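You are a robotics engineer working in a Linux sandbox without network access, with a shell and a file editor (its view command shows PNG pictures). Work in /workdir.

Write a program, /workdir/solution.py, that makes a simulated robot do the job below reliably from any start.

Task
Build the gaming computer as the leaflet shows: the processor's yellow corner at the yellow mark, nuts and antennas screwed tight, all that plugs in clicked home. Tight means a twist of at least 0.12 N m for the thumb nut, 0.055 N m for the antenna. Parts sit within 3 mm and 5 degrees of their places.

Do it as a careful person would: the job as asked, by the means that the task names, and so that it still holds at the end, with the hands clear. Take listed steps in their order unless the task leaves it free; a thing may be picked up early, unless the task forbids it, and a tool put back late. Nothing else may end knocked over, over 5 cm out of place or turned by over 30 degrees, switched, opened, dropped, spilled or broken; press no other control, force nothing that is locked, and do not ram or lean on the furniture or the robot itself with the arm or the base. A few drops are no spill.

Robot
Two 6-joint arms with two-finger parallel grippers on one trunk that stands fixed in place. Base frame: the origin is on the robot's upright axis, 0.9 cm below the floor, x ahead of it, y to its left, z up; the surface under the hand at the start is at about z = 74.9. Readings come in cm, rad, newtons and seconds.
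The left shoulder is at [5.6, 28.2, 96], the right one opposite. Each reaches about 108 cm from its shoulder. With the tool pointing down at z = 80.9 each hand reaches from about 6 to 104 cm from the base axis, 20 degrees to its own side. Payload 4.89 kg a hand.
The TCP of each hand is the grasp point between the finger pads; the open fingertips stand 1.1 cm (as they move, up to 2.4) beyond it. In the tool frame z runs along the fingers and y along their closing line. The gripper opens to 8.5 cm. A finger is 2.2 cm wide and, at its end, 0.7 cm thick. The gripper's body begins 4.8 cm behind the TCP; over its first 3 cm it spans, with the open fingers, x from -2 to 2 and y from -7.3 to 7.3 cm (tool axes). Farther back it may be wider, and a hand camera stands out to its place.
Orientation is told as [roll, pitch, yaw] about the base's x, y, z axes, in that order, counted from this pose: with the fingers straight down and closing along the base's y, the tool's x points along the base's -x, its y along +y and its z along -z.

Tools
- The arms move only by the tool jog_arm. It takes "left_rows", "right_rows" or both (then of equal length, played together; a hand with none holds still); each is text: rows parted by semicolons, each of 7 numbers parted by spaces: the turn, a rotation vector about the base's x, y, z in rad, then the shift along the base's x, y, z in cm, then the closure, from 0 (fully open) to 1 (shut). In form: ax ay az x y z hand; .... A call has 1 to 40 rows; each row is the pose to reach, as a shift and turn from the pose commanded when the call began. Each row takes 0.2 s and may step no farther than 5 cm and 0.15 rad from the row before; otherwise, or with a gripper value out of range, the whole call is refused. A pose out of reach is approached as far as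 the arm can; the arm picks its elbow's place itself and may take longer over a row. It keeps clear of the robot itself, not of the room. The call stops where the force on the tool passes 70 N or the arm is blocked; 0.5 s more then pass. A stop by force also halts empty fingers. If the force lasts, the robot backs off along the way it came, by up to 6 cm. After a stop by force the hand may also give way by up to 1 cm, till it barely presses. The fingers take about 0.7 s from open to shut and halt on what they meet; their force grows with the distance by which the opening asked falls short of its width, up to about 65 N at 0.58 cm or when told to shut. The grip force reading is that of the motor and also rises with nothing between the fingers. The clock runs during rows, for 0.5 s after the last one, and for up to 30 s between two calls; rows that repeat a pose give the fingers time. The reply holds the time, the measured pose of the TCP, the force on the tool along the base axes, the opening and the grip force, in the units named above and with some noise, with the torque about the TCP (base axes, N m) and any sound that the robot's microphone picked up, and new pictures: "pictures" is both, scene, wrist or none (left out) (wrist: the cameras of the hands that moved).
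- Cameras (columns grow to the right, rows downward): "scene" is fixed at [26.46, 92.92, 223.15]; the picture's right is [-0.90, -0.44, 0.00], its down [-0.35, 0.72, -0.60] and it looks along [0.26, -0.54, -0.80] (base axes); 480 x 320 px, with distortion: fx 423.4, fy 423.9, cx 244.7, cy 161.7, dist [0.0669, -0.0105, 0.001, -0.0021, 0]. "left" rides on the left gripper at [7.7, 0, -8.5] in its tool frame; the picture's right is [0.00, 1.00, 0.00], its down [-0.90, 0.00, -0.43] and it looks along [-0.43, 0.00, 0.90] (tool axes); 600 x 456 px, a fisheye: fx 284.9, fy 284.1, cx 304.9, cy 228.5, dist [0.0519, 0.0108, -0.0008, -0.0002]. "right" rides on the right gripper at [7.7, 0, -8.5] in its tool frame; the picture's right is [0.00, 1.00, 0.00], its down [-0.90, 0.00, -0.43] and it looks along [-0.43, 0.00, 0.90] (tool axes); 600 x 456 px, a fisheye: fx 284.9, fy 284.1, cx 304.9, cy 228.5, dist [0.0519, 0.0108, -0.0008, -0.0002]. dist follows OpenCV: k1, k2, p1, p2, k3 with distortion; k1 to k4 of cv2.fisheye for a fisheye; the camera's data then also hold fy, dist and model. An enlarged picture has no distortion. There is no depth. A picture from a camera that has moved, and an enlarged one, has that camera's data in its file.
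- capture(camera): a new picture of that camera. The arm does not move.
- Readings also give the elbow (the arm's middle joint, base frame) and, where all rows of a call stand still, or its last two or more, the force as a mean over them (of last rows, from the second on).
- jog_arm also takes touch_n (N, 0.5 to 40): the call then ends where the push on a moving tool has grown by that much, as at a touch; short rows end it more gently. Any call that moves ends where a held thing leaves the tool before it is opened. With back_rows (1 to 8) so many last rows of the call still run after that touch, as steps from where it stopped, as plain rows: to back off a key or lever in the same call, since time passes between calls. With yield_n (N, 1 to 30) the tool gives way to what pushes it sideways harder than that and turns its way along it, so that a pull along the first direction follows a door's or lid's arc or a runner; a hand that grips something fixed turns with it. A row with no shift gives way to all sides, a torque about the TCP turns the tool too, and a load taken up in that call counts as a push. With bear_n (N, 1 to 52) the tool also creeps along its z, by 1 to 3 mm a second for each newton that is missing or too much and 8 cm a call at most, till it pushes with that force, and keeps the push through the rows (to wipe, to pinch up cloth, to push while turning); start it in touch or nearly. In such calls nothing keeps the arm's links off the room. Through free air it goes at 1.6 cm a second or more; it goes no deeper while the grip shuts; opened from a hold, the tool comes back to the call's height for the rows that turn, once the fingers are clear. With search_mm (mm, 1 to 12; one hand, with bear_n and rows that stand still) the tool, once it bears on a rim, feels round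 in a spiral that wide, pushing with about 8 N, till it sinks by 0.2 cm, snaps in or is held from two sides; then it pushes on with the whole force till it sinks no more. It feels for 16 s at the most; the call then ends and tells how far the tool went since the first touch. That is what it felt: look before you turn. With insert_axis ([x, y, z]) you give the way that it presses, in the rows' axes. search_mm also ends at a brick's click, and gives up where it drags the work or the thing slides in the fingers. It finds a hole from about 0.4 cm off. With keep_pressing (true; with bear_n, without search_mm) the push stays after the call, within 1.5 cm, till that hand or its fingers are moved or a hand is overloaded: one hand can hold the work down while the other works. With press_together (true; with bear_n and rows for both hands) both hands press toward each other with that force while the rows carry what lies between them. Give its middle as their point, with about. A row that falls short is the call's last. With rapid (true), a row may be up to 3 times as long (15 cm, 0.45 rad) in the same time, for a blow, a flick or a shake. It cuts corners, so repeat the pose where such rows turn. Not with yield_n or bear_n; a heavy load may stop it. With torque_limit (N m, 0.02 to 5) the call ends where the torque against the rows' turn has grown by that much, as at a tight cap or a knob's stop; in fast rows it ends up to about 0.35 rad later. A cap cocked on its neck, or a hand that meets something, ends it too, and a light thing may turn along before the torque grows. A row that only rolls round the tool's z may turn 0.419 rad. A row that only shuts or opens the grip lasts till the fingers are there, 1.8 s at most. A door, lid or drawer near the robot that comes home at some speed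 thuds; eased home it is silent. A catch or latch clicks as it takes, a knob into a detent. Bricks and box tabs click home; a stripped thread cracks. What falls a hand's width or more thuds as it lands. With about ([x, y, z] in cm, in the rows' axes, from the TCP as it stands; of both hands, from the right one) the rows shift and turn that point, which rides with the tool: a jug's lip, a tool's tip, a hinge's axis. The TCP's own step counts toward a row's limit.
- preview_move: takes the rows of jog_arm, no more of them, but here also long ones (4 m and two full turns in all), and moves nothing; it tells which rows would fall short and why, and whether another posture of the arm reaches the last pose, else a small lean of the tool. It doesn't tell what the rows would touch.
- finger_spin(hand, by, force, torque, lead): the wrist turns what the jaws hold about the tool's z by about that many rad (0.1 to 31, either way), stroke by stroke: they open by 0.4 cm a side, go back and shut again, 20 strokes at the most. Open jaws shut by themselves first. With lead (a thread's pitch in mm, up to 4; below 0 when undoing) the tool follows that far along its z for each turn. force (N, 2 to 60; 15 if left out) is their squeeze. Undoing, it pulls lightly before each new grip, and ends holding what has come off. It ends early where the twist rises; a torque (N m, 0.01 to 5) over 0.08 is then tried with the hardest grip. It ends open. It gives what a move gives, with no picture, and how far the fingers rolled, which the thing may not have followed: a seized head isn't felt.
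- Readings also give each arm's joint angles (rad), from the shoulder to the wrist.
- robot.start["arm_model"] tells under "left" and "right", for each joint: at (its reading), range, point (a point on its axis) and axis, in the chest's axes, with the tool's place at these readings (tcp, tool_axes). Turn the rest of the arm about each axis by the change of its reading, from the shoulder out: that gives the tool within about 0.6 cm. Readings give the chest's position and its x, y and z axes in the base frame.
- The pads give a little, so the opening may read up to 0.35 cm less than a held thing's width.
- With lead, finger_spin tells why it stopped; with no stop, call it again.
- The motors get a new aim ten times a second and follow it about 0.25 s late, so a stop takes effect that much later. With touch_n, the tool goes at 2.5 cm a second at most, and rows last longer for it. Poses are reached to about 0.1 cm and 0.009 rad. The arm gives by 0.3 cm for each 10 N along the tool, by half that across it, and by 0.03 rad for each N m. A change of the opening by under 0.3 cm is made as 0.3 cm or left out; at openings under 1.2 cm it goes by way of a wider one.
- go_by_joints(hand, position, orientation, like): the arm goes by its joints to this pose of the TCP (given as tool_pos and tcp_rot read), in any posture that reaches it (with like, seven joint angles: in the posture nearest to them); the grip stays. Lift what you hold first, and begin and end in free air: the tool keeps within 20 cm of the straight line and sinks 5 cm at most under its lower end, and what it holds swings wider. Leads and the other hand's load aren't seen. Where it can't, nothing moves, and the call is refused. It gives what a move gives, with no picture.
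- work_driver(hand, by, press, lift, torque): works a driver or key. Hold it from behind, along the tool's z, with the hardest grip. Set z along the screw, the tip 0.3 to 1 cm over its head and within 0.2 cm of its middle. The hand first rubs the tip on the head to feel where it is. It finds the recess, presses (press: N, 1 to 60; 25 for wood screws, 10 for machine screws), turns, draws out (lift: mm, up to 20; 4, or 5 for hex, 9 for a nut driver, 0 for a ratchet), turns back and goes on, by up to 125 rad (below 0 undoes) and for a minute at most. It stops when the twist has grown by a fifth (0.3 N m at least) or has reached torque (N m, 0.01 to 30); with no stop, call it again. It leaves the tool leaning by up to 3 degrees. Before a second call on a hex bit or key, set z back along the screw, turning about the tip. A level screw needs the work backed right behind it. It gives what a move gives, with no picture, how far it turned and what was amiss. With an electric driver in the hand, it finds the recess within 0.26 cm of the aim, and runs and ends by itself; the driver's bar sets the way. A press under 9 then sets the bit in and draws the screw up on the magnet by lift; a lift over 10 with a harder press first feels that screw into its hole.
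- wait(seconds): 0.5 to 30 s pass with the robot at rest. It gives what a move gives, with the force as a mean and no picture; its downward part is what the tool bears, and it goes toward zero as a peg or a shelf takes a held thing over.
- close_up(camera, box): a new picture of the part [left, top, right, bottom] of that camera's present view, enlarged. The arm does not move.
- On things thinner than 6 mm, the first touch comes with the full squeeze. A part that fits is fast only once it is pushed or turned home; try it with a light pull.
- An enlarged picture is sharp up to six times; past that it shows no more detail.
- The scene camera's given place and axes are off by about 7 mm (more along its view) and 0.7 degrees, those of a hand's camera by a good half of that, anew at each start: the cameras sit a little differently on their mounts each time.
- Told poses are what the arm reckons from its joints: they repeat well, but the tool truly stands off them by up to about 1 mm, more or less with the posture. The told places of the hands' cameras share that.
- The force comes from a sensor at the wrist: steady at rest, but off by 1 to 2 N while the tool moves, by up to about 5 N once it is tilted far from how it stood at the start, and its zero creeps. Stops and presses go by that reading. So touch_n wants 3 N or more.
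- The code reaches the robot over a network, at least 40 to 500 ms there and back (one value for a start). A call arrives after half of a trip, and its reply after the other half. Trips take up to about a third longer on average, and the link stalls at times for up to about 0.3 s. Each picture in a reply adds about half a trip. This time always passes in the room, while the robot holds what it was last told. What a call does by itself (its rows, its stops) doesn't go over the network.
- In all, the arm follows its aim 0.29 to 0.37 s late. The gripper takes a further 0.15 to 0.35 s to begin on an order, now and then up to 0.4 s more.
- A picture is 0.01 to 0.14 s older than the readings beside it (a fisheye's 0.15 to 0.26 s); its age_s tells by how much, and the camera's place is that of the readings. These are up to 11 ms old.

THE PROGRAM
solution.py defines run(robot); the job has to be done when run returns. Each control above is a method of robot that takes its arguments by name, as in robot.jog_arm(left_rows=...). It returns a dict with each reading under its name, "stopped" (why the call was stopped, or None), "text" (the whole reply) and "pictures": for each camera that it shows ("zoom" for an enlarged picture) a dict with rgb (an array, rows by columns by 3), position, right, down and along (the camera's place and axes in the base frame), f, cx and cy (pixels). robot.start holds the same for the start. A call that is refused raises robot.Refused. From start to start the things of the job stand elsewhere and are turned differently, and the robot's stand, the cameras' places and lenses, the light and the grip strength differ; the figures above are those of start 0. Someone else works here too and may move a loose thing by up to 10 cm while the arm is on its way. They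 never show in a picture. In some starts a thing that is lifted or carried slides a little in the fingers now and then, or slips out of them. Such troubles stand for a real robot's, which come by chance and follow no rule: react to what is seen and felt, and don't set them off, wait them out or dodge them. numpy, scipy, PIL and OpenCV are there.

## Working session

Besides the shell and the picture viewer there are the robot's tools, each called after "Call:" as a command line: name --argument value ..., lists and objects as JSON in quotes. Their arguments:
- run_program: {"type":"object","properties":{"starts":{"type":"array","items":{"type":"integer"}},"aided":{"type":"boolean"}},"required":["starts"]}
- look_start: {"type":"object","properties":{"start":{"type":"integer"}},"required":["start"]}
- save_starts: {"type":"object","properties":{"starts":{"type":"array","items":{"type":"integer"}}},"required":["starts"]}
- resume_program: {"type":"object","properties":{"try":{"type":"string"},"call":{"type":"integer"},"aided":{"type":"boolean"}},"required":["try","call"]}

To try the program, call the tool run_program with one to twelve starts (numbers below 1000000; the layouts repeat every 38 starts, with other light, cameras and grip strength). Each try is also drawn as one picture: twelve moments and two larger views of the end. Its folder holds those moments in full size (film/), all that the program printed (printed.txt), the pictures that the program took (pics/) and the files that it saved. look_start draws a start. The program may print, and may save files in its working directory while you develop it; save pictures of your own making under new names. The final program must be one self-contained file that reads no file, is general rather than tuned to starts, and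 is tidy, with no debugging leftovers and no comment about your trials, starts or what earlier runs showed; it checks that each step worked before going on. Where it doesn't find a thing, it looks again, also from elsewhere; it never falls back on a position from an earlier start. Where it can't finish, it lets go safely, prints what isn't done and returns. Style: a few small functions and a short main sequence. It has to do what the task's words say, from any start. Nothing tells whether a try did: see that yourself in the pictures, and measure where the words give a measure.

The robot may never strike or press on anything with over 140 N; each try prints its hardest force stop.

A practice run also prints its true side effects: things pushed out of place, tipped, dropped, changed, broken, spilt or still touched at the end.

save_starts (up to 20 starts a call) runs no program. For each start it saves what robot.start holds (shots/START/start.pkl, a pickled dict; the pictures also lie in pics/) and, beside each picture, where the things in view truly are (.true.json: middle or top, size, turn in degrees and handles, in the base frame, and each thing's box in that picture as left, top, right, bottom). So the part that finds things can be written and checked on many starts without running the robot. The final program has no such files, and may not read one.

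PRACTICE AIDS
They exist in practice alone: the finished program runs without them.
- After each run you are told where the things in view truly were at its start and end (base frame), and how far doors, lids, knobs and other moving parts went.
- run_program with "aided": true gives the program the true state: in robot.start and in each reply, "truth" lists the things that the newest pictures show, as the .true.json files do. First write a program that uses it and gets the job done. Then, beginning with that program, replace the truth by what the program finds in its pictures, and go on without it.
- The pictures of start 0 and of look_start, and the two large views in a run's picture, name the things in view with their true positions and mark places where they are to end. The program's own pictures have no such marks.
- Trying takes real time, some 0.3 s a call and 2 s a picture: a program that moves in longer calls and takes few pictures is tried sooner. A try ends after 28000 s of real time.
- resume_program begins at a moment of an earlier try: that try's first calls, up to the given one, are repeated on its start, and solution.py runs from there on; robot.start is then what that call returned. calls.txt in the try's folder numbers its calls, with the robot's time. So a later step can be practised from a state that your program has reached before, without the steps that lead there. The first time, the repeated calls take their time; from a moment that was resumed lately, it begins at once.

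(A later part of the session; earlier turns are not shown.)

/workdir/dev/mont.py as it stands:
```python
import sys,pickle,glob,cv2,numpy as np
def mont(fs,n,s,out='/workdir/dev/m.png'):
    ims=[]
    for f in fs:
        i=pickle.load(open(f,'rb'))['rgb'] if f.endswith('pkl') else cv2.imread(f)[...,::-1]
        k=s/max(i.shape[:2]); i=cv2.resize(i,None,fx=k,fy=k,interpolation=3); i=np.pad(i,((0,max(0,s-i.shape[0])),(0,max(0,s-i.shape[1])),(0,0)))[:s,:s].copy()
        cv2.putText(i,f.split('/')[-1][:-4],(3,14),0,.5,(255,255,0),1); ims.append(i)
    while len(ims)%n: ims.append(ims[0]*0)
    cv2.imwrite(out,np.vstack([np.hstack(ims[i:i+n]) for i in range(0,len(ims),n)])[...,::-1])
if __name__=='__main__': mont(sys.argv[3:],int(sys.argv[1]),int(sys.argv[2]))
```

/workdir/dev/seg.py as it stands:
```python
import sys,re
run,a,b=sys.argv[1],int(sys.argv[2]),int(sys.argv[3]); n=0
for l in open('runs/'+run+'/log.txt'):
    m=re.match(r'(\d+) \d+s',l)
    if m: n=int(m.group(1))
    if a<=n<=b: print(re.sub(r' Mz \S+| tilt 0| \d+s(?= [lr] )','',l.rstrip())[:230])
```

Call:
run_program --starts '[6,44,10,48,17,55,4,42,19,23,1,45]' --aided true

```text
start 6: the program ran to its end; ended at 842 s after 208 calls; force stops 0; side effects: none; picture: runs/025_start6/film.png
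truly, at the start (base frame, cm): computer frame middle [87.7, 15.9, 75.6], turned -155.0 degrees; processor middle [72.6, 50.5, 74.8], turned -80.0 degrees; cooler middle [78.3, 40.5, 75.5], turned -80.0 degrees; thumb nut middle [77.6, 53.2, 75.9], turned -80.0 degrees; cooler fan middle [89.4, 45.5, 74.5], turned -80.0 degrees; antenna middle [89.7, 55.3, 77.9], turned -80.0 degrees; thumb nut middle [78.3, 49.1, 75.9], turned -80.0 degrees; cooler fan middle [90.5, 39.2, 74.5], turned -80.0 degrees; antenna middle [90.4, 51.1, 77.9], turned -80.0 degrees; small heat sink middle [84.0, 52.2, 74.5], turned -80.0 degrees; memory stick middle [88.4, -10.3, 75.7], turned -74.0 degrees; memory stick middle [89.4, -13.9, 75.7], turned -74.0 degrees; power module middle [86.9, -26.0, 75.5], turned -74.0 degrees; sound card middle [90.4, -25.1, 76.2], turned -74.0 degrees; graphics card middle [106.8, -7.6, 75.2], turned -77.0 degrees; purple drive middle [93.9, -23.6, 78.5], turned -74.0 degrees
truly, at the end (base frame, cm): computer frame middle [87.7, 15.9, 75.6], turned -155.0 degrees; processor middle [72.6, 50.5, 74.8], turned -80.0 degrees; cooler middle [78.3, 40.5, 75.5], turned -80.0 degrees; thumb nut middle [77.6, 53.2, 75.9], turned -80.0 degrees; cooler fan middle [89.4, 45.5, 74.5], turned -80.0 degrees; antenna middle [89.7, 55.3, 77.9], turned -80.0 degrees; thumb nut middle [78.3, 49.1, 75.9], turned -80.0 degrees; cooler fan middle [90.5, 39.2, 74.5], turned -80.0 degrees; antenna middle [90.4, 51.1, 77.9], turned -80.0 degrees; small heat sink middle [84.0, 52.2, 74.5], turned -80.0 degrees; memory stick middle [81.4, -15.8, 75.7], turned -72.0 degrees; memory stick middle [82.5, -19.4, 75.7], turned -72.0 degrees; power module middle [80.5, -31.6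, 75.5], turned -72.0 degrees; sound card middle [83.9, -30.5, 76.2], turned -72.0 degrees; graphics card middle [102.6, -14.7, 74.6], turned -77.0 degrees; purple drive middle [87.3, -28.9, 78.5], turned -72.0 degrees
Trying the graphics card again: no way to move it was found
Trying the graphics card again: no way to move it was found
Trying the graphics card again: no way to move it was found
Trying the graphics card again: no way to move it was found
Trying the graphics card again: no way to move it was found
Trying the graphics card again: no way to move it was found
Trying the graphics card again: no way to move it was found
Trying the graphics card again: no way to move it was found
Trying the graphics card again: no way to move it was found
Trying the graphics card again: no way to move it was found
Trying the graphics card again: no way to move it was found
Trying the graphics card again: no way to move it was found
The computer is built, but a tray is not back in its place.

start 44: the program ran to its end; ended at 873 s after 210 calls; force stops 0; side effects: none; picture: runs/025_start44/film.png
truly, at the start (base frame, cm): computer frame middle [87.7, 15.9, 75.6], turned -155.0 degrees; processor middle [72.6, 50.5, 74.8], turned -80.0 degrees; cooler middle [78.3, 40.5, 75.5], turned -80.0 degrees; thumb nut middle [77.6, 53.2, 75.9], turned -80.0 degrees; cooler fan middle [89.4, 45.5, 74.5], turned -80.0 degrees; antenna middle [89.7, 55.3, 77.9], turned -80.0 degrees; thumb nut middle [78.3, 49.1, 75.9], turned -80.0 degrees; cooler fan middle [90.5, 39.2, 74.5], turned -80.0 degrees; antenna middle [90.4, 51.1, 77.9], turned -80.0 degrees; small heat sink middle [84.0, 52.2, 74.5], turned -80.0 degrees; memory stick middle [88.4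, -10.3, 75.7], turned -74.0 degrees; memory stick middle [89.4, -13.9, 75.7], turned -74.0 degrees; power module middle [86.9, -26.0, 75.5], turned -74.0 degrees; sound card middle [90.4, -25.1, 76.2], turned -74.0 degrees; graphics card middle [106.8, -7.8, 75.2], turned -74.0 degrees; purple drive middle [93.9, -23.6, 78.5], turned -74.0 degrees
truly, at the end (base frame, cm): computer frame middle [87.7, 15.9, 75.6], turned -155.0 degrees; processor middle [72.6, 50.5, 74.8], turned -80.0 degrees; cooler middle [78.3, 40.5, 75.5], turned -80.0 degrees; thumb nut middle [77.6, 53.2, 75.9], turned -80.0 degrees; cooler fan middle [89.4, 45.5, 74.5], turned -80.0 degrees; antenna middle [89.7, 55.3, 77.9], turned -80.0 degrees; thumb nut middle [78.3, 49.1, 75.9], turned -80.0 degrees; cooler fan middle [90.5, 39.2, 74.5], turned -80.0 degrees; antenna middle [90.4, 51.1, 77.9], turned -80.0 degrees; small heat sink middle [84.0, 52.2, 74.5], turned -80.0 degrees; memory stick middle [81.0, -15.3, 75.7], turned -73.0 degrees; memory stick middle [82.2, -18.9, 75.7], turned -73.0 degrees; power module middle [80.1, -31.0, 75.5], turned -73.0 degrees; sound card middle [83.5, -30.0, 76.2], turned -73.0 degrees; graphics card middle [102.7, -16.6, 74.6], turned -75.0 degrees; purple drive middle [86.9, -28.4, 78.5], turned -73.0 degrees
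Trying the graphics card again: no way to move it was found
Trying the graphics card again: no way to move it was found
Trying the graphics card again: no way to move it was found
Trying the graphics card again: no way to move it was found
Trying the graphics card again: no way to move it was found
Trying the graphics card again: no way to move it was found
Trying the graphics card again: no way to move it was found
Trying the graphics card again: no way to move it was found
Trying the graphics card again: no way to move it was found
Trying the graphics card again: no way to move it was found
Trying the graphics card again: no way to move it was found
Trying the graphics card again: no way to move it was found
The computer is built, but a tray is not back in its place.

start 10: the program ran to its end; ended at 597 s after 175 calls; force stops 0; side effects: none; picture: runs/025_start10/film.png
truly, at the start (base frame, cm): computer frame middle [77.0, 5.5, 77.4], turned -74.0 degrees; processor middle [61.7, 43.4, 76.5], turned -79.0 degrees; cooler middle [68.2, 32.7, 77.2], turned -79.0 degrees; thumb nut middle [67.1, 46.6, 77.7], turned -79.0 degrees; cooler fan middle [80.2, 38.5, 76.2], turned -79.0 degrees; antenna middle [80.2, 49.1, 79.9], turned -79.0 degrees; thumb nut middle [68.0, 42.1, 77.7], turned -79.0 degrees; cooler fan middle [81.5, 31.6, 76.2], turned -79.0 degrees; antenna middle [81.1, 44.6, 79.9], turned -79.0 degrees; small heat sink middle [74.1, 45.6, 76.2], turned -79.0 degrees; memory stick middle [79.4, -17.8, 77.5], turned -78.0 degrees; memory stick middle [80.3, -21.8, 77.5], turned -78.0 degrees; power module middle [76.6, -34.8, 77.2], turned -78.0 degrees; sound card middle [80.4, -34.0, 78.0], turned -78.0 degrees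; graphics card middle [105.9, -23.1, 76.2], turned 98.0 degrees; purple drive middle [84.4, -32.7, 80.5], turned -78.0 degrees
truly, at the end (base frame, cm): computer frame middle [77.0, 5.5, 77.4], turned -74.0 degrees; processor middle [61.7, 43.4, 76.5], turned -79.0 degrees; cooler middle [68.2, 32.7, 77.2], turned -79.0 degrees; thumb nut middle [67.1, 46.6, 77.7], turned -79.0 degrees; cooler fan middle [80.2, 38.5, 76.2], turned -79.0 degrees; antenna middle [80.2, 49.1, 79.9], turned -79.0 degrees; thumb nut middle [68.0, 42.1, 77.7], turned -79.0 degrees; cooler fan middle [81.5, 31.6, 76.2], turned -79.0 degrees; antenna middle [81.1, 44.6, 79.9], turned -79.0 degrees; small heat sink middle [74.1, 45.6, 76.2], turned -79.0 degrees; memory stick middle [78.5, -17.5, 77.5], turned -74.0 degrees; memory stick middle [79.7, -21.5, 77.5], turned -74.0 degrees; power module middle [77.3, -34.7, 77.2], turned -74.0 degrees; sound card middle [81.0, -33.6, 78.0], turned -74.0 degrees; graphics card middle [65.9, 11.2, 80.5], turned -74.0 degrees; purple drive middle [84.7, -32.0, 80.5], turned -74.0 degrees
The computer is built.

start 48: the program ran to its end; ended at 554 s after 175 calls; force stops 0; side effects: none; picture: runs/025_start48/film.png
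truly, at the start (base frame, cm): computer frame middle [77.0, 5.5, 77.4], turned -74.0 degrees; processor middle [61.7, 43.4, 76.5], turned -79.0 degrees; cooler middle [68.2, 32.7, 77.2], turned -79.0 degrees; thumb nut middle [67.1, 46.6, 77.7], turned -79.0 degrees; cooler fan middle [80.2, 38.5, 76.2], turned -79.0 degrees; antenna middle [80.2, 49.1, 79.9], turned -79.0 degrees; thumb nut middle [68.0, 42.1, 77.7], turned -79.0 degrees; cooler fan middle [81.5, 31.6, 76.2], turned -79.0 degrees; antenna middle [81.1, 44.6, 79.9], turned -79.0 degrees; small heat sink middle [74.1, 45.6, 76.2], turned -79.0 degrees; memory stick middle [79.4, -17.8, 77.5], turned -78.0 degrees; memory stick middle [80.3, -21.8, 77.5], turned -78.0 degrees; power module middle [76.6, -34.8, 77.2], turned -78.0 degrees; sound card middle [80.4, -34.0, 78.0], turned -78.0 degrees; graphics card middle [106.3, -23.1, 76.2], turned 98.0 degrees; purple drive middle [84.4, -32.7, 80.5], turned -78.0 degrees
truly, at the end (base frame, cm): computer frame middle [77.0, 5.5, 77.4], turned -74.0 degrees; processor middle [61.7, 43.4, 76.5], turned -79.0 degrees; cooler middle [68.2, 32.7, 77.2], turned -79.0 degrees; thumb nut middle [67.1, 46.6, 77.7], turned -79.0 degrees; cooler fan middle [80.2, 38.5, 76.2], turned -79.0 degrees; antenna middle [80.2, 49.1, 79.9], turned -79.0 degrees; thumb nut middle [68.0, 42.1, 77.7], turned -79.0 degrees; cooler fan middle [81.5, 31.6, 76.2], turned -79.0 degrees; antenna middle [81.1, 44.6, 79.9], turned -79.0 degrees; small heat sink middle [74.1, 45.6, 76.2], turned -79.0 degrees; memory stick middle [78.8, -17.9, 77.5], turned -75.0 degrees; memory stick middle [79.9, -21.8, 77.5], turned -75.0 degrees; power module middle [77.1, -35.0, 77.2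], turned -75.0 degrees; sound card middle [80.8, -34.0, 78.0], turned -75.0 degrees; graphics card middle [65.9, 11.2, 80.5], turned -74.0 degrees; purple drive middle [84.6, -32.5, 80.5], turned -75.0 degrees
The computer is built.

start 17: the program ran to its end; ended at 546 s after 161 calls; force stops 0; side effects: none; picture: runs/025_start17/film.png
truly, at the start (base frame, cm): computer frame middle [81.6, 6.9, 75.4], turned -158.0 degrees; processor middle [64.3, 39.9, 74.6], turned -77.0 degrees; cooler middle [70.7, 30.3, 75.3], turned -77.0 degrees; thumb nut middle [69.2, 42.9, 75.7], turned -77.0 degrees; cooler fan middle [81.4, 35.9, 74.3], turned -77.0 degrees; antenna middle [81.1, 45.7, 77.7], turned -77.0 degrees; thumb nut middle [70.2, 38.8, 75.7], turned -77.0 degrees; cooler fan middle [82.9, 29.7, 74.3], turned -77.0 degrees; antenna middle [82.0, 41.5, 77.7], turned -77.0 degrees; small heat sink middle [75.6, 42.3, 74.3], turned -77.0 degrees; memory stick middle [83.5, -21.2, 75.5], turned -73.0 degrees; memory stick middle [84.7, -24.8, 75.5], turned -73.0 degrees; power module middle [82.6, -37.0, 75.3], turned -73.0 degrees; sound card middle [86.0, -35.9, 76.0], turned -73.0 degrees; graphics card middle [108.5, -27.9, 74.4], turned 84.0 degrees; purple drive middle [89.4, -34.4, 78.3], turned -73.0 degrees
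truly, at the end (base frame, cm): computer frame middle [81.7, 6.9, 75.4], turned -158.0 degrees; processor middle [64.3, 39.9, 74.6], turned -77.0 degrees; cooler middle [70.7, 30.3, 75.3], turned -77.0 degrees; thumb nut middle [69.2, 42.9, 75.7], turned -77.0 degrees; cooler fan middle [81.4, 35.9, 74.3], turned -77.0 degrees; antenna middle [81.1, 45.7, 77.7], turned -77.0 degrees; thumb nut middle [70.2, 38.8, 75.7], turned -77.0 degrees; cooler fan middle [82.9, 29.7, 74.3], turned -77.0 degrees; antenna middle [82.0, 41.5, 77.7], turned -77.0 degrees; small heat sink middle [75.6, 42.3, 74.3], turned -77.0 degrees; memory stick middle [82.5, -19.4, 75.5], turned -74.0 degrees; memory stick middle [83.5, -23.0, 75.5], turned -74.0 degrees; power module middle [81.2, -35.1, 75.3], turned -73.0 degrees; sound card middle [84.6, -34.1, 76.0], turned -73.0 degrees; graphics card middle [85.7, 17.6, 78.3], turned -157.0 degrees; purple drive middle [88.3, -32.4, 78.3], turned -74.0 degrees
Trying the graphics card again: the graphics card is not where it was
The computer is built.

start 55: the program ran to its end; ended at 637 s after 176 calls; force stops 0; side effects: none; picture: runs/025_start55/film.png
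truly, at the start (base frame, cm): computer frame middle [81.6, 6.9, 75.4], turned -158.0 degrees; processor middle [64.3, 39.9, 74.6], turned -77.0 degrees; cooler middle [70.7, 30.3, 75.3], turned -77.0 degrees; thumb nut middle [69.2, 42.9, 75.7], turned -77.0 degrees; cooler fan middle [81.4, 35.9, 74.3], turned -77.0 degrees; antenna middle [81.1, 45.7, 77.7], turned -77.0 degrees; thumb nut middle [70.2, 38.8, 75.7], turned -77.0 degrees; cooler fan middle [82.9, 29.7, 74.3], turned -77.0 degrees; antenna middle [82.0, 41.5, 77.7], turned -77.0 degrees; small heat sink middle [75.6, 42.3, 74.3], turned -77.0 degrees; memory stick middle [83.5, -21.2, 75.5], turned -73.0 degrees; memory stick middle [84.7, -24.8, 75.5], turned -73.0 degrees; power module middle [82.6, -37.0, 75.3], turned -73.0 degrees; sound card middle [86.0, -35.9, 76.0], turned -73.0 degrees; graphics card middle [108.5, -27.9, 74.4], turned 84.0 degrees; purple drive middle [89.4, -34.4, 78.3], turned -73.0 degrees
truly, at the end (base frame, cm): computer frame middle [81.6, 6.9, 75.4], turned -158.0 degrees; processor middle [64.3, 39.9, 74.6], turned -77.0 degrees; cooler middle [70.7, 30.3, 75.3], turned -77.0 degrees; thumb nut middle [69.2, 42.9, 75.7], turned -77.0 degrees; cooler fan middle [81.4, 35.9, 74.3], turned -77.0 degrees; antenna middle [81.1, 45.7, 77.7], turned -77.0 degrees; thumb nut middle [70.2, 38.8, 75.7], turned -77.0 degrees; cooler fan middle [82.9, 29.7, 74.3], turned -77.0 degrees; antenna middle [82.0, 41.5, 77.7], turned -77.0 degrees; small heat sink middle [75.6, 42.3, 74.3], turned -77.0 degrees; memory stick middle [83.2, -20.9, 75.5], turned -72.0 degrees; memory stick middle [84.4, -24.4, 75.5], turned -72.0 degrees; power module middle [82.5, -36.6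, 75.3], turned -72.0 degrees; sound card middle [85.9, -35.5, 76.0], turned -72.0 degrees; graphics card middle [85.7, 17.6, 78.3], turned -158.0 degrees; purple drive middle [89.3, -33.9, 78.3], turned -72.0 degrees
The computer is built.

start 4: the program ran to its end; ended at 431 s after 140 calls; force stops 0; side effects: none; picture: runs/025_start4/film.png
truly, at the start (base frame, cm): computer frame middle [80.8, 4.0, 75.6], turned 5.0 degrees; processor middle [69.7, 40.4, 74.8], turned -86.0 degrees; cooler middle [74.5, 29.8, 75.5], turned -86.0 degrees; thumb nut middle [75.1, 42.7, 75.9], turned -86.0 degrees; cooler fan middle [86.1, 33.7, 74.5], turned -86.0 degrees; antenna middle [87.4, 43.5, 77.9], turned -86.0 degrees; thumb nut middle [75.3, 38.4, 75.9], turned -86.0 degrees; cooler fan middle [86.6, 27.3, 74.5], turned -86.0 degrees; antenna middle [87.7, 39.3, 77.9], turned -86.0 degrees; small heat sink middle [81.4, 41.0, 74.5], turned -86.0 degrees; memory stick middle [86.1, -17.8, 75.7], turned -90.0 degrees; memory stick middle [86.2, -21.6, 75.7], turned -90.0 degrees; power module middle [80.5, -32.7, 75.5], turned -90.0 degrees; sound card middle [84.1, -32.7, 76.2], turned -90.0 degrees; graphics card middle [107.9, -30.7, 74.5], turned 80.0 degrees; purple drive middle [87.9, -32.2, 78.5], turned -90.0 degrees
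truly, at the end (base frame, cm): computer frame middle [80.8, 4.0, 75.6], turned 5.0 degrees; processor middle [69.7, 40.4, 74.8], turned -86.0 degrees; cooler middle [74.5, 29.8, 75.5], turned -86.0 degrees; thumb nut middle [75.1, 42.7, 75.9], turned -86.0 degrees; cooler fan middle [86.1, 33.7, 74.5], turned -86.0 degrees; antenna middle [87.4, 43.5, 77.9], turned -86.0 degrees; thumb nut middle [75.3, 38.4, 75.9], turned -86.0 degrees; cooler fan middle [86.6, 27.3, 74.5], turned -86.0 degrees; antenna middle [87.7, 39.3, 77.9], turned -86.0 degrees; small heat sink middle [81.4, 41.0, 74.5], turned -86.0 degrees; memory stick middle [85.0, -17.5, 75.7], turned -90.0 degrees; memory stick middle [85.0, -21.3, 75.7], turned -90.0 degrees; power module middle [79.3, -32.4, 75.5], turned -90.0 degrees; sound card middle [82.9, -32.4, 76.2], turned -90.0 degrees; graphics card middle [73.8, -5.2, 78.6], turned 5.0 degrees; purple drive middle [86.7, -31.9, 78.5], turned -90.0 degrees
The computer is built.

start 42: the program ran to its end; ended at 522 s after 178 calls; force stops 0; side effects: none; picture: runs/025_start42/film.png
truly, at the start (base frame, cm): computer frame middle [80.8, 4.0, 75.6], turned 5.0 degrees; processor middle [69.7, 40.4, 74.8], turned -86.0 degrees; cooler middle [74.5, 29.8, 75.5], turned -86.0 degrees; thumb nut middle [75.1, 42.7, 75.9], turned -86.0 degrees; cooler fan middle [86.1, 33.7, 74.5], turned -86.0 degrees; antenna middle [87.4, 43.5, 77.9], turned -86.0 degrees; thumb nut middle [75.3, 38.4, 75.9], turned -86.0 degrees; cooler fan middle [86.6, 27.3, 74.5], turned -86.0 degrees; antenna middle [87.7, 39.3, 77.9], turned -86.0 degrees; small heat sink middle [81.4, 41.0, 74.5], turned -86.0 degrees; memory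 stick middle [86.1, -17.8, 75.7], turned -90.0 degrees; memory stick middle [86.2, -21.6, 75.7], turned -90.0 degrees; power module middle [80.5, -32.7, 75.5], turned -90.0 degrees; sound card middle [84.1, -32.7, 76.2], turned -90.0 degrees; graphics card middle [107.9, -30.7, 74.5], turned 80.0 degrees; purple drive middle [87.9, -32.2, 78.5], turned -90.0 degrees
truly, at the end (base frame, cm): computer frame middle [80.8, 4.0, 75.6], turned 5.0 degrees; processor middle [69.7, 40.4, 74.8], turned -86.0 degrees; cooler middle [74.5, 29.8, 75.5], turned -86.0 degrees; thumb nut middle [75.1, 42.7, 75.9], turned -86.0 degrees; cooler fan middle [86.1, 33.7, 74.5], turned -86.0 degrees; antenna middle [87.4, 43.5, 77.9], turned -86.0 degrees; thumb nut middle [75.3, 38.4, 75.9], turned -86.0 degrees; cooler fan middle [86.6, 27.3, 74.5], turned -86.0 degrees; antenna middle [87.7, 39.3, 77.9], turned -86.0 degrees; small heat sink middle [81.4, 41.0, 74.5], turned -86.0 degrees; memory stick middle [85.8, -17.8, 75.7], turned -88.0 degrees; memory stick middle [85.9, -21.6, 75.7], turned -88.0 degrees; power module middle [80.5, -32.9, 75.5], turned -88.0 degrees; sound card middle [84.2, -32.8, 76.2], turned -88.0 degrees; graphics card middle [73.8, -5.2, 78.6], turned 5.0 degrees; purple drive middle [87.9, -32.2, 78.5], turned -88.0 degrees
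The computer is built.

start 19: the program ran to its end; ended at 543 s after 159 calls; force stops 0; side effects: none; picture: runs/025_start19/film.png
truly, at the start (base frame, cm): computer frame middle [82.1, 9.8, 76.4], turned 24.0 degrees; processor middle [68.9, 46.1, 75.6], turned -87.0 degrees; cooler middle [73.5, 35.7, 76.2], turned -87.0 degrees; thumb nut middle [74.2, 48.3, 76.7], turned -87.0 degrees; cooler fan middle [85.0, 39.4, 75.3], turned -87.0 degrees; antenna middle [86.3, 49.1, 78.7], turned -87.0 degrees; thumb nut middle [74.4, 44.1, 76.7], turned -87.0 degrees; cooler fan middle [85.4, 33.1, 75.3], turned -87.0 degrees; antenna middle [86.5, 44.9, 78.7], turned -87.0 degrees; small heat sink middle [80.4, 46.6, 75.3], turned -87.0 degrees; memory stick middle [81.8, -11.7, 76.5], turned -82.0 degrees; memory stick middle [82.4, -15.4, 76.5], turned -82.0 degrees; power module middle [78.4, -27.0, 76.2], turned -82.0 degrees; sound card middle [81.9, -26.5, 77.0], turned -82.0 degrees; graphics card middle [104.7, -20.0, 75.3], turned 87.0 degrees; purple drive middle [85.5, -25.5, 79.3], turned -82.0 degrees
truly, at the end (base frame, cm): computer frame middle [82.1, 9.8, 76.4], turned 24.0 degrees; processor middle [68.9, 46.1, 75.6], turned -87.0 degrees; cooler middle [73.5, 35.7, 76.2], turned -87.0 degrees; thumb nut middle [74.2, 48.3, 76.7], turned -87.0 degrees; cooler fan middle [85.0, 39.4, 75.3], turned -87.0 degrees; antenna middle [86.3, 49.1, 78.7], turned -87.0 degrees; thumb nut middle [74.4, 44.1, 76.7], turned -87.0 degrees; cooler fan middle [85.4, 33.1, 75.3], turned -87.0 degrees; antenna middle [86.5, 44.9, 78.7], turned -87.0 degrees; small heat sink middle [80.4, 46.6, 75.3], turned -87.0 degrees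; memory stick middle [81.7, -11.6, 76.5], turned -82.0 degrees; memory stick middle [82.2, -15.3, 76.5], turned -82.0 degrees; power module middle [78.1, -26.9, 76.2], turned -82.0 degrees; sound card middle [81.6, -26.4, 77.0], turned -82.0 degrees; graphics card middle [78.4, -0.9, 79.3], turned 24.0 degrees; purple drive middle [85.3, -25.5, 79.3], turned -82.0 degrees
The computer is built.

start 23: the program ran to its end; ended at 424 s after 115 calls; force stops 0; side effects: none; picture: runs/025_start23/film.png
truly, at the start (base frame, cm): computer frame middle [78.5, 2.5, 77.2], turned 90.0 degrees; processor middle [67.1, 41.9, 76.3], turned -87.0 degrees; cooler middle [71.7, 31.0, 77.0], turned -87.0 degrees; thumb nut middle [72.6, 44.1, 77.5], turned -87.0 degrees; cooler fan middle [83.6, 34.7, 76.1], turned -87.0 degrees; antenna middle [85.1, 44.6, 79.5], turned -87.0 degrees; thumb nut middle [72.8, 39.8, 77.5], turned -87.0 degrees; cooler fan middle [83.9, 28.2, 76.1], turned -87.0 degrees; antenna middle [85.3, 40.3, 79.5], turned -87.0 degrees; small heat sink middle [79.0, 42.2, 76.1], turned -87.0 degrees; memory stick middle [82.2, -20.1, 77.3], turned -79.0 degrees; memory stick middle [82.9, -23.9, 77.3], turned -79.0 degrees; power module middle [79.4, -36.1, 77.0], turned -79.0 degrees; sound card middle [83.0, -35.4, 77.8], turned -79.0 degrees; graphics card middle [103.0, -17.9, 76.1], turned 113.0 degrees; purple drive middle [86.7, -34.1, 80.2], turned -79.0 degrees
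truly, at the end (base frame, cm): computer frame middle [78.5, 2.5, 77.2], turned 90.0 degrees; processor middle [67.1, 41.9, 76.3], turned -87.0 degrees; cooler middle [71.7, 31.0, 77.0], turned -87.0 degrees; thumb nut middle [72.6, 44.1, 77.5], turned -87.0 degrees; cooler fan middle [83.6, 34.7, 76.1], turned -87.0 degrees; antenna middle [85.1, 44.6, 79.5], turned -87.0 degrees; thumb nut middle [72.8, 39.8, 77.5], turned -87.0 degrees; cooler fan middle [83.9, 28.2, 76.1], turned -87.0 degrees; antenna middle [85.3, 40.3, 79.5], turned -87.0 degrees; small heat sink middle [79.0, 42.2, 76.1], turned -87.0 degrees; memory stick middle [78.5, -22.5, 77.3], turned -78.0 degrees; memory stick middle [79.3, -26.2, 77.3], turned -78.0 degrees; power module middle [76.0, -38.5, 77.0], turned -78.0 degrees; sound card middle [79.5, -37.7, 77.8], turned -78.0 degrees; graphics card middle [87.0, -5.5, 80.2], turned 90.0 degrees; purple drive middle [83.2, -36.4, 80.2], turned -78.0 degrees
Trying the graphics card again: no way to move it was found
Trying the graphics card again: no way to move it was found
Trying the graphics card again: no way to move it was found
Trying the graphics card again: no way to move it was found
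Trying the graphics card again: no way to move it was found
Trying the graphics card again: no way to move it was found
Trying the graphics card again: no way to move it was found
Trying the graphics card again: no way to move it was found
Trying the graphics card again: no way to move it was found
Trying the graphics card again: no way to move it was found
Trying the graphics card again: no way to move it was found
Trying the graphics card again: no way to move it was found
Trying the graphics card again: no way to move it was found
Trying the graphics card again: no way to move it was found
Trying the graphics card again: no way to move it was found
Trying the graphics card again: no way to move it was found
The computer is built, but a tray is not back in its place.

start 1: the program ran to its end; ended at 442 s after 140 calls; force stops 0; side effects: none; picture: runs/025_start1/film.png
truly, at the start (base frame, cm): computer frame middle [84.4, 2.6, 76.6], turned -77.0 degrees; processor middle [70.9, 39.2, 75.8], turned -81.0 degrees; cooler middle [76.8, 28.7, 76.5], turned -81.0 degrees; thumb nut middle [76.2, 42.0, 76.9], turned -81.0 degrees; cooler fan middle [88.4, 33.8, 75.5], turned -81.0 degrees; antenna middle [88.8, 43.9, 79.0], turned -81.0 degrees; thumb nut middle [76.9, 37.6, 76.9], turned -81.0 degrees; cooler fan middle [89.4, 27.2, 75.5], turned -81.0 degrees; antenna middle [89.4, 39.6, 79.0], turned -81.0 degrees; small heat sink middle [82.8, 40.8, 75.5], turned -81.0 degrees; memory stick middle [84.3, -21.0, 76.7], turned -82.0 degrees; memory stick middle [84.9, -24.9, 76.7], turned -82.0 degrees; power module middle [80.6, -37.0, 76.5], turned -82.0 degrees; sound card middle [84.3, -36.5, 77.2], turned -82.0 degrees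; graphics card middle [101.8, -25.6, 76.7], turned -82.0 degrees; purple drive middle [88.1, -35.5, 79.6], turned -82.0 degrees
truly, at the end (base frame, cm): computer frame middle [84.4, 2.6, 76.6], turned -77.0 degrees; processor middle [70.9, 39.2, 75.8], turned -81.0 degrees; cooler middle [76.8, 28.7, 76.5], turned -81.0 degrees; thumb nut middle [76.2, 42.0, 76.9], turned -81.0 degrees; cooler fan middle [88.4, 33.8, 75.5], turned -81.0 degrees; antenna middle [88.8, 43.9, 79.0], turned -81.0 degrees; thumb nut middle [76.9, 37.6, 76.9], turned -81.0 degrees; cooler fan middle [89.4, 27.2, 75.5], turned -81.0 degrees; antenna middle [89.4, 39.6, 79.0], turned -81.0 degrees; small heat sink middle [82.8, 40.8, 75.5], turned -81.0 degrees; memory stick middle [81.9, -18.7, 76.7], turned -89.0 degrees; memory stick middle [82.0, -22.6, 76.7], turned -89.0 degrees; power module middle [76.3, -34.2, 76.5], turned -89.0 degrees; sound card middle [80.0, -34.1, 77.2], turned -89.0 degrees; graphics card middle [74.1, 8.5, 79.7], turned -77.0 degrees; purple drive middle [83.9, -33.5, 79.6], turned -89.0 degrees
The computer is built.

start 45: the program ran to its end; ended at 657 s after 193 calls; force stops 0; side effects: none; picture: runs/025_start45/film.png
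truly, at the start (base frame, cm): computer frame middle [74.7, 20.0, 75.5], turned 134.0 degrees; processor middle [62.0, 59.8, 74.6], turned -86.0 degrees; cooler middle [67.0, 48.6, 75.3], turned -86.0 degrees; thumb nut middle [67.7, 62.2, 75.8], turned -86.0 degrees; cooler fan middle [79.3, 52.7, 74.3], turned -86.0 degrees; antenna middle [80.7, 63.0, 77.9], turned -86.0 degrees; thumb nut middle [68.0, 57.7, 75.8], turned -86.0 degrees; cooler fan middle [79.7, 45.9, 74.3], turned -86.0 degrees; antenna middle [80.9, 58.5, 77.9], turned -86.0 degrees; small heat sink middle [74.3, 60.4, 74.3], turned -86.0 degrees; memory stick middle [77.2, -2.8, 75.6], turned -80.0 degrees; memory stick middle [77.8, -6.8, 75.6], turned -80.0 degrees; power module middle [74.0, -19.4, 75.3], turned -80.0 degrees; sound card middle [77.7, -18.7, 76.1], turned -80.0 degrees; graphics card middle [101.7, -12.1, 74.3], turned -83.0 degrees; purple drive middle [81.6, -17.5, 78.6], turned -80.0 degrees
truly, at the end (base frame, cm): computer frame middle [74.7, 20.0, 75.5], turned 134.0 degrees; processor middle [62.0, 59.8, 74.6], turned -86.0 degrees; cooler middle [67.0, 48.6, 75.3], turned -86.0 degrees; thumb nut middle [67.7, 62.2, 75.8], turned -86.0 degrees; cooler fan middle [79.3, 52.7, 74.3], turned -86.0 degrees; antenna middle [80.7, 63.0, 77.9], turned -86.0 degrees; thumb nut middle [68.0, 57.7, 75.8], turned -86.0 degrees; cooler fan middle [79.7, 45.9, 74.3], turned -86.0 degrees; antenna middle [80.9, 58.5, 77.9], turned -86.0 degrees; small heat sink middle [74.3, 60.4, 74.3], turned -86.0 degrees; memory stick middle [75.1, -3.5, 75.6], turned -79.0 degrees; memory stick middle [75.8, -7.5, 75.6], turned -79.0 degrees; power module middle [72.1, -20.1, 75.3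], turned -79.0 degrees; sound card middle [75.8, -19.4, 76.1], turned -80.0 degrees; graphics card middle [86.9, 20.2, 78.6], turned 134.0 degrees; purple drive middle [79.7, -18.2, 78.6], turned -80.0 degrees
Trying the graphics card again: the graphics card is not where it was
The computer is built.
```

```bash
cd /workdir && python dev/brief.py runs/025_start{6,44,10,48,17,55,4,42,19,23,1,45}; grep -n "plan\|watch right tray\|TROUBLE" runs/025_start1/log.txt | cut -c1-200
```

```text
## runs/025_start6
card 24: S S R-drag S R-pull… S S **it was found;… S **it was found;…… S S **it was found;… S S **207 GAVE UP; 842s
## runs/025_start44
card 24: S S R-drag S S R-pull… S S **it was found;…… S **it was found; S… **it was found; S… **209 GAVE UP; 873s
## runs/025_start10
card 24: S S R-pull S S L-drag… S S R-shove S S R-hand_ L-mount SNAP R-drag 597s
## runs/025_start48
card 24: S S R-pull S S L-drag S R-pull S L-drag S S R-shove S R-hand_ L-mount SNAP R-drag 554s
## runs/025_start17
card 24: S S R-drag S S R-pull LEANT… **where it was; S S R-pull S S R-shove S S R-hand_ L-mount SNAP R-drag 546s
## runs/025_start55
card 24: S S R-drag S S R-pull… S S R-drag S S R-shove S S R-hand_ L-mount SNAP R-drag 636s
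## runs/025_start4
card 24: S S R-drag S R-pull S R-shove S R-hand_ L-mount SNAP R-drag 430s
## runs/025_start42
card 24: S S R-pull S S R-drag S R-pull S R-drag S R-shove S R-hand_ L-mount SNAP R-drag 522s
## runs/025_start19
card 24: S S R-pull S S L-drag S S R-shove… S S R-hand_ L-mount SNAP R-drag 543s
## runs/025_start23
card 24: S S R-drag S S R-pull S S L-hand_ R-mount SNAP **it was found;… 424s
## runs/025_start1
card 24: S S R-pull… S R-shove S… S R-hand_ L-mount SNAP 442s
## runs/025_start45
card 24: S S R-pull S S L-drag S S R-shove S S R-pull **where it was; S S R-pull… S S R-hand_ L-mount SNAP R-drag 657s
27:plan right pull 11.5 
50:plan right pull 10.4 
71:plan right shove 5.2 
90:plan right shove 3.9 
111:plan right hand_over 8.6 z [-.38 -.92 0.] w 5.82
129:plan left mount .0 z [-.26 0. -.97] w 2.27
```

```bash
cd /workdir && grep -n "leant" runs/025_start17/log.txt | cut -c1-400; python dev/seg.py 025_start17 48 90; python dev/seg.py 025_start45 88 112
```

```text
56:62 217s r 6 bear_n=12 [103.61 -25.01 76.49] F [-2.2 1. -1.1] Mz -.1 w .0 62.1 row 6 (right hand): the arm was blocked (forearm on something outside) {' up to 74 N': '', ' arm so far': '74 N', 'tops so far': 1} the right forearm leant on something, up to 74 N hardest press of base, trunk or arm so far: 74 N stops so far: 1
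57:63 219s r 6 bear_n=1.5 [103.65 -25.24 75.82] F [-1.8 .8 2.4] Mz -.06 w .0 61.4 {' up to 14 N': '', ' arm so far': '74 N', 'tops so far': 1} the right forearm leant on something, up to 14 N hardest press of base, trunk or arm so far: 74 N stops so far: 1
48 r 40 [96.75 -18.75 97.66] F [-1.2 -.2 -.9] w 8.52 .1
50 r 17 [95.2 -30.99 98.53] F [-1.6 .2 -.3] w 8.52 .1
sharpen .41/.91 .41/.92 .29/.73 .29/.70 .23/.36 .21/.35 .18/.36 .22/.37 [108.41 -27.93 74.54] up [-.01 1. -.05] TRUE [.09 .03 -.14] tilt 90
52 r 16 [100.51 -27.54 84.38] F [-1.8 .4 -.1] w 8.52 .1
54 r 40 [101.69 -30.57 85.] F [-.8 .8 .7] w 8.52 .0
55 r 1 [101.68 -30.57 84.98] F [-1.1 .5 .1] w 8.52 .0
sharpen .48/1.00 .47/1.00 .29/.75 .30/.75 .14/.28 .14/.30 .22/.43 .21/.42 [108.46 -28. 74.35] up [-.01 1. .01] TRUE [.04 .1 .05] tilt 90
offset [48.64 -.14 2.4] False
snap 56
plan right pull 10.4
57 r 21 [107.26 -28.06 87.63] F [-2. .4 -.5] w .0 61.6
watch graphics card .44/1.01 .44/1.00 [.12 .06 0.] [0. -0. -.1] TRUE [-.08 .03 .05] tilt 90
59 r 4 [107.4 -27.97 81.07] F [-2.5 1. -.5] w .0 61.8
60 r 9 touch_n=4 [107.35 -27.98 78.08] F [-2.1 .3 -.3] w .0 61.3
61 r 6 bear_n=12 [107.34 -27.96 76.79] F [-4.8 1.7 11.6] w .0 61.7
62 r 6 bear_n=12 [103.61 -25.01 76.49] F [-2.2 1. -1.1] w .0 62.1 row 6 (right hand): the arm was blocked (forearm on something outside) {' up to 74 N': '', ' arm so far': '74 N', 'tops so far': 1} the right forearm leant on somet
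63 r 6 bear_n=1.5 [103.65 -25.24 75.82] F [-1.8 .8 2.4] w .0 61.4 {' up to 14 N': '', ' arm so far': '74 N', 'tops so far': 1} the right forearm leant on something, up to 14 N hardest press of base, trunk or arm so far: 74 N stops
64 r 4 [103.63 -25.25 80.65] F [-2. .8 -.7] w .0 61.5 {' arm so far': '74 N', 'tops so far': 1} hardest press of base, trunk or arm so far: 74 N stops so far: 1
miss [-.02 -.01 -.17]
watch graphics card .01/-.09 .11/.06 [0. 0. 0.] [0. -0. 0.] TRUE [7.37 -10.7 .05] tilt 90
TROUBLE 65 graphics card the graphics card is not where it was
snap 65
66 r 16 [94.07 -17.41 99.3] F [-1.5 .2 -.6] w .0 61.7 {' arm so far': '74 N', 'tops so far': 1} hardest press of base, trunk or arm so far: 74 N stops so far: 1
miss [-0. .04 -.18]
67 r 2 [94.07 -17.43 99.29] F [-1.2 -.1 -.5] w 8.49 .0 {' arm so far': '74 N', 'tops so far': 1} hardest press of base, trunk or arm so far: 74 N stops so far: 1
69 r 35 [98.08 -36.09 98.85] F [-.4 .6 .2] w 8.49 .1 {' arm so far': '74 N', 'tops so far': 1} hardest press of base, trunk or arm so far: 74 N stops so far: 1
sharpen .39/.93 .41/.95 .32/.81 .31/.80 .17/.27 .18/.28 .25/.44 .23/.38 [111.07 -35.03 74.47] up [-0. 1. 0.] TRUE [.03 .03 -.07] tilt 90
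71 r 34 [104.65 -35.67 85.45] F [-1.5 .9 -.8] w 8.49 .1 {' arm so far': '74 N', 'tops so far': 1} hardest press of base, trunk or arm so far: 74 N stops so far: 1
73 r 20 [106.76 -35.79 86.37] F [-1.5 .2 .1] w 8.49 .0 {' arm so far': '74 N', 'tops so far': 1} hardest press of base, trunk or arm so far: 74 N stops so far: 1
sharpen .42/.97 .42/.96 .35/.75 .35/.75 .19/.39 .20/.41 .17/.40 .17/.40 [111.06 -35.1 74.48] up [-0. 1. .01] TRUE [.04 .1 -.08] tilt 90
offset [56.2 -.02 2.4] False
snap 74
plan right pull 9.8
75 r 29 [109.85 -35.34 87.59] F [-1.2 .2 -.3] w .0 56.0 {' arm so far': '74 N', 'tops so far': 1} hardest press of base, trunk or arm so far: 74 N stops so far: 1
watch graphics card .66/1.05 .66/1.03 [.03 -.03 0.] [-0. 0. 0.] TRUE [.01 .13 -.08] tilt 90
77 r 4 [109.88 -35.32 81.2] F [-1.8 .7 .2] w .0 55.7 {' arm so far': '74 N', 'tops so far': 1} hardest press of base, trunk or arm so far: 74 N stops so far: 1
78 r 9 touch_n=4 [109.91 -35.36 78.17] F [-1.7 .7 -.1] w .0 56.0 {' arm so far': '74 N', 'tops so far': 1} hardest press of base, trunk or arm so far: 74 N stops so far: 1
79 r 6 bear_n=12 [109.91 -35.34 78.01] F [-2.3 .2 12.1] w .0 66.6 {' arm so far': '74 N', 'tops so far': 1} hardest press of base, trunk or arm so far: 74 N stops so far: 1
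80 r 6 bear_n=12 [104.09 -30.23 78.02] F [4.1 -3.1 12.] w .0 66.8 {' arm so far': '74 N', 'tops so far': 1} hardest press of base, trunk or arm so far: 74 N stops so far: 1
81 r 6 bear_n=1.5 [103.97 -30.03 78.04] F [-1.7 -1.1 2.8] w .0 66.9 {' arm so far': '74 N', 'tops so far': 1} hardest press of base, trunk or arm so far: 74 N stops so far: 1
82 r 4 [103.95 -29.98 82.95] F [-1.4 .9 -.5] w .0 55.3 {' arm so far': '74 N', 'tops so far': 1} hardest press of base, trunk or arm so far: 74 N stops so far: 1
watch graphics card .67/1.08 .68/1.10 [.06 -.18 -.05] [-0. .5 -.3] TRUE [.02 .02 -.03] tilt 90
snap 83
84 r 15 [94.41 -20.07 97.86] F [-1. .1 -1.5] w .0 55.6 {' arm so far': '74 N', 'tops so far': 1} hardest press of base, trunk or arm so far: 74 N stops so far: 1
85 r 2 [94.42 -20.08 97.84] F [-1. .1 -1.2] w 8.49 .0 {' arm so far': '74 N', 'tops so far': 1} hardest press of base, trunk or arm so far: 74 N stops so far: 1
87 r 17 [93.2 -38.21 97.85] F [-1.2 .7 -.4] w 8.49 .0 {' arm so far': '74 N', 'tops so far': 1} hardest press of base, trunk or arm so far: 74 N stops so far: 1
sharpen .32/.85 .32/.85 .28/.75 .28/.77 .21/.33 .20/.34 .20/.38 .21/.38 [105.16 -29.89 74.51] up [.01 1. -.02] TRUE [.04 -.01 -.11] tilt 90
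89 r 24 [99.44 -27.63 85.52] F [-1.6 .6 -.4] w 8.49 .0 {' arm so far': '74 N', 'tops so far': 1} hardest press of base, trunk or arm so far: 74 N stops so far: 1
88 r 20 [96.49 -14.18 85.07] F [.1 .1 -1.6] w 8.52 .0
90 r 31 [98.17 -15.02 85.95] F [1.1 1.3 .2] w 8.52 .1
sharpen .50/1.03 .49/1.03 .40/.82 .39/.83 .22/.32 .22/.35 .22/.34 .18/.28 [103.41 -13.3 74.55] up [-0. 1. 0.] TRUE [-.01 0. -.25] tilt 90
offset [39.01 .06 2.56] False
snap 91
plan right pull 9.9
92 r 11 [102.42 -13.78 87.65] F [.2 .4 .4] w .0 70.9
watch graphics card .43/.97 .43/.95 [-.03 0. 0.] [-0. 0. -.1] TRUE [.02 -0. -.25] tilt 90
94 r 4 [102.37 -13.74 81.38] F [0. .7 1.1] w .0 70.7
95 r 9 touch_n=4 [102.34 -13.76 78.4] F [.5 .6 .2] w .0 70.8
96 r 6 bear_n=12 [102.35 -13.74 75.86] F [-1.8 .5 6.3] w .0 70.5
97 r 6 bear_n=12 [97.9 -17.3 75.85] F [5.3 5.4 11.7] w .0 70.8
98 r 6 bear_n=1.5 [97.74 -17.51 75.86] F [1. -.2 .7] w .0 70.9
99 r 4 [97.71 -17.58 80.82] F [.7 .5 -.3] w .0 70.3
watch graphics card .01/.05 .08/.12 [0. 0. 0.] [0. 0. -0.] TRUE [11.93 -1.69 -.25] tilt 90
TROUBLE 100 graphics card the graphics card is not where it was
snap 100
101 r 28 [88.84 -6.25 97.73] F [-.6 -.4 -1.6] w .0 70.5
102 r 2 [88.84 -6.26 97.74] F [-.5 -.4 -1.3] w 8.48 .0
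104 r 40 [93.33 -21.34 101.23] F [0. -.3 .3] w 8.48 .1
sharpen .42/.99 .43/.98 .35/.73 .35/.74 .25/.37 .23/.36 .22/.32 .24/.37 [110.81 -18.86 74.36] up [.01 1. -.01] TRUE [-.11 .06 -.06] tilt 90
106 r 37 [103.51 -20.72 84.61] F [-.2 .5 -.9] w 8.48 .0
108 r 25 [104.93 -17.46 85.58] F [.2 .7 .6] w 8.48 .0
sharpen .54/1.05 .53/1.03 .37/.80 .37/.79 .21/.32 .23/.31 .26/.34 .26/.34 [110.7 -18.86 74.53] up [0. 1. -0.] TRUE [-0. .06 -.23] tilt 90
offset [47.76 .05 2.54] False
snap 109
plan right pull 9.1
110 r 9 [109.31 -19.5 88.07] F [1.1 2.3 2.4] w .0 68.4
watch graphics card .39/.86 .39/.84 [.03 -.02 0.] [-0. -0. .1] TRUE [-.03 .08 -.23] tilt 90
112 r 4 [109.36 -19.55 80.97] F [1.3 2.1 2.7] w .0 68.9
```

```bash
cd /workdir && for s in 6 44 10 48 17 55 4 42 19 23 1 45; do grep -h -B1 "bear_n=12 " runs/025_start$s/log.txt | grep -v "^--" | awk '{printf "%s ", $0; if (NR%3==0) print ""}' | python -c "
import sys,re
for l in sys.stdin:
    P=re.findall(r'(\[[^\]]*\]) F (\[[^\]]*\])',l); print($s,l.split()[0],*[p[0].split()[2]+p[1] for p in P])"; done; ls runs/025_start45/film; python dev/mont.py 4 420 runs/025_start45/w0093* runs/025_start45/w0100* runs/025_start17/w0058* runs/025_start17/w0065*
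```

```text
6 59 78.35][.4 -.4 -1.6] 78.17][1.1 -.5 11.7] 78.18][3.3 2.5 11.7]
6 97 78.41][.2 -.5 -1.6] 78.24][2.2 -1.2 11.7] 78.26][2.1 3.7 11.8]
44 60 78.24][-.4 .3 -1.4] 78.18][-1.3 .6 12.7] 78.17][3. 4.5 12.5]
44 99 78.42][-.8 .1 -.5] 78.24][-.8 .8 12.3] 78.28][.9 4. 11.3]
10 39 79.95][-2.9 .1 2.4] 79.94][-2.7 1. 11.8] 79.94][1.8 3.3 11.1]
10 78 80.05][-1.4 .5 .5] 79.97][-4.2 0. 12.] 79.98][3.1 -2.6 12.7]
48 39 80.08][-1.2 .5 -.2] 79.96][-1.1 1.2 12.7] 79.96][2.9 5.6 10.8]
48 78 80.13][.3 -1.5 0.] 80.02][.5 -1.9 11.9] 80.02][5.7 5.1 11.7]
17 60 78.08][-2.1 .3 -.3] 76.79][-4.8 1.7 11.6] 76.49][-2.2 1. -1.1]
17 78 78.17][-1.7 .7 -.1] 78.01][-2.3 .2 12.1] 78.02][4.1 -3.1 12.]
55 59 78.15][.1 -.3 1.1] 78.][2.5 .3 11.5] 78.02][3.1 -3.1 11.8]
55 77 78.28][0. .1 .9] 78.09][-.3 -1.3 12.] 78.08][2.9 -1.6 9.7]
4 59 78.27][.4 0. .4] 78.18][-.9 -1.4 11.5] 78.2][3.1 2.8 11.7]
42 39 78.24][-1.5 -.9 -1.4] 78.19][.2 -.6 12.5] 78.16][-.2 2.5 12.2]
42 78 78.44][-1.4 .4 -.6] 78.23][-1.5 .1 11.3] 78.21][1.4 .5 10.7]
19 39 79.09][1.1 1.5 1.1] 79.06][.1 -.1 12.4] 79.06][2. 2.9 11.3]
23 59 79.91][-.7 -.8 -.2] 79.82][-1.5 -2.4 11.7] 79.83][4.6 -3.1 11.8]
1 39 80.98][-.1 .5 .1] 80.61][-3.6 1.1 11.8] 80.62][6.9 2.5 10.9]
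1 57 80.85][0. .2 .1] 80.58][-.5 -.2 11.8] 80.12][.9 -2. 6.1]
45 39 78.35][.8 1.6 1.5] 78.21][-2.4 1.3 11.3] 78.2][2.6 2.3 10.9]
45 95 78.4][.5 .6 .2] 75.86][-1.8 .5 6.3] 75.85][5.3 5.4 11.7]
45 113 78.03][1.2 1.5 2.5] 77.94][-1.7 1.6 11.4] 77.92][4.3 .6 11.2]
45 131 78.52][.4 .6 .8] 78.21][-1. 2.5 11.8] 78.2][4.9 2.4 12.1]
00_0s.png
01_22s.png
02_49s.png
03_75s.png
04_118s.png
05_181s.png
06_224s.png
07_306s.png
08_373s.png
09_467s.png
10_591s.png
11_657s.png
```

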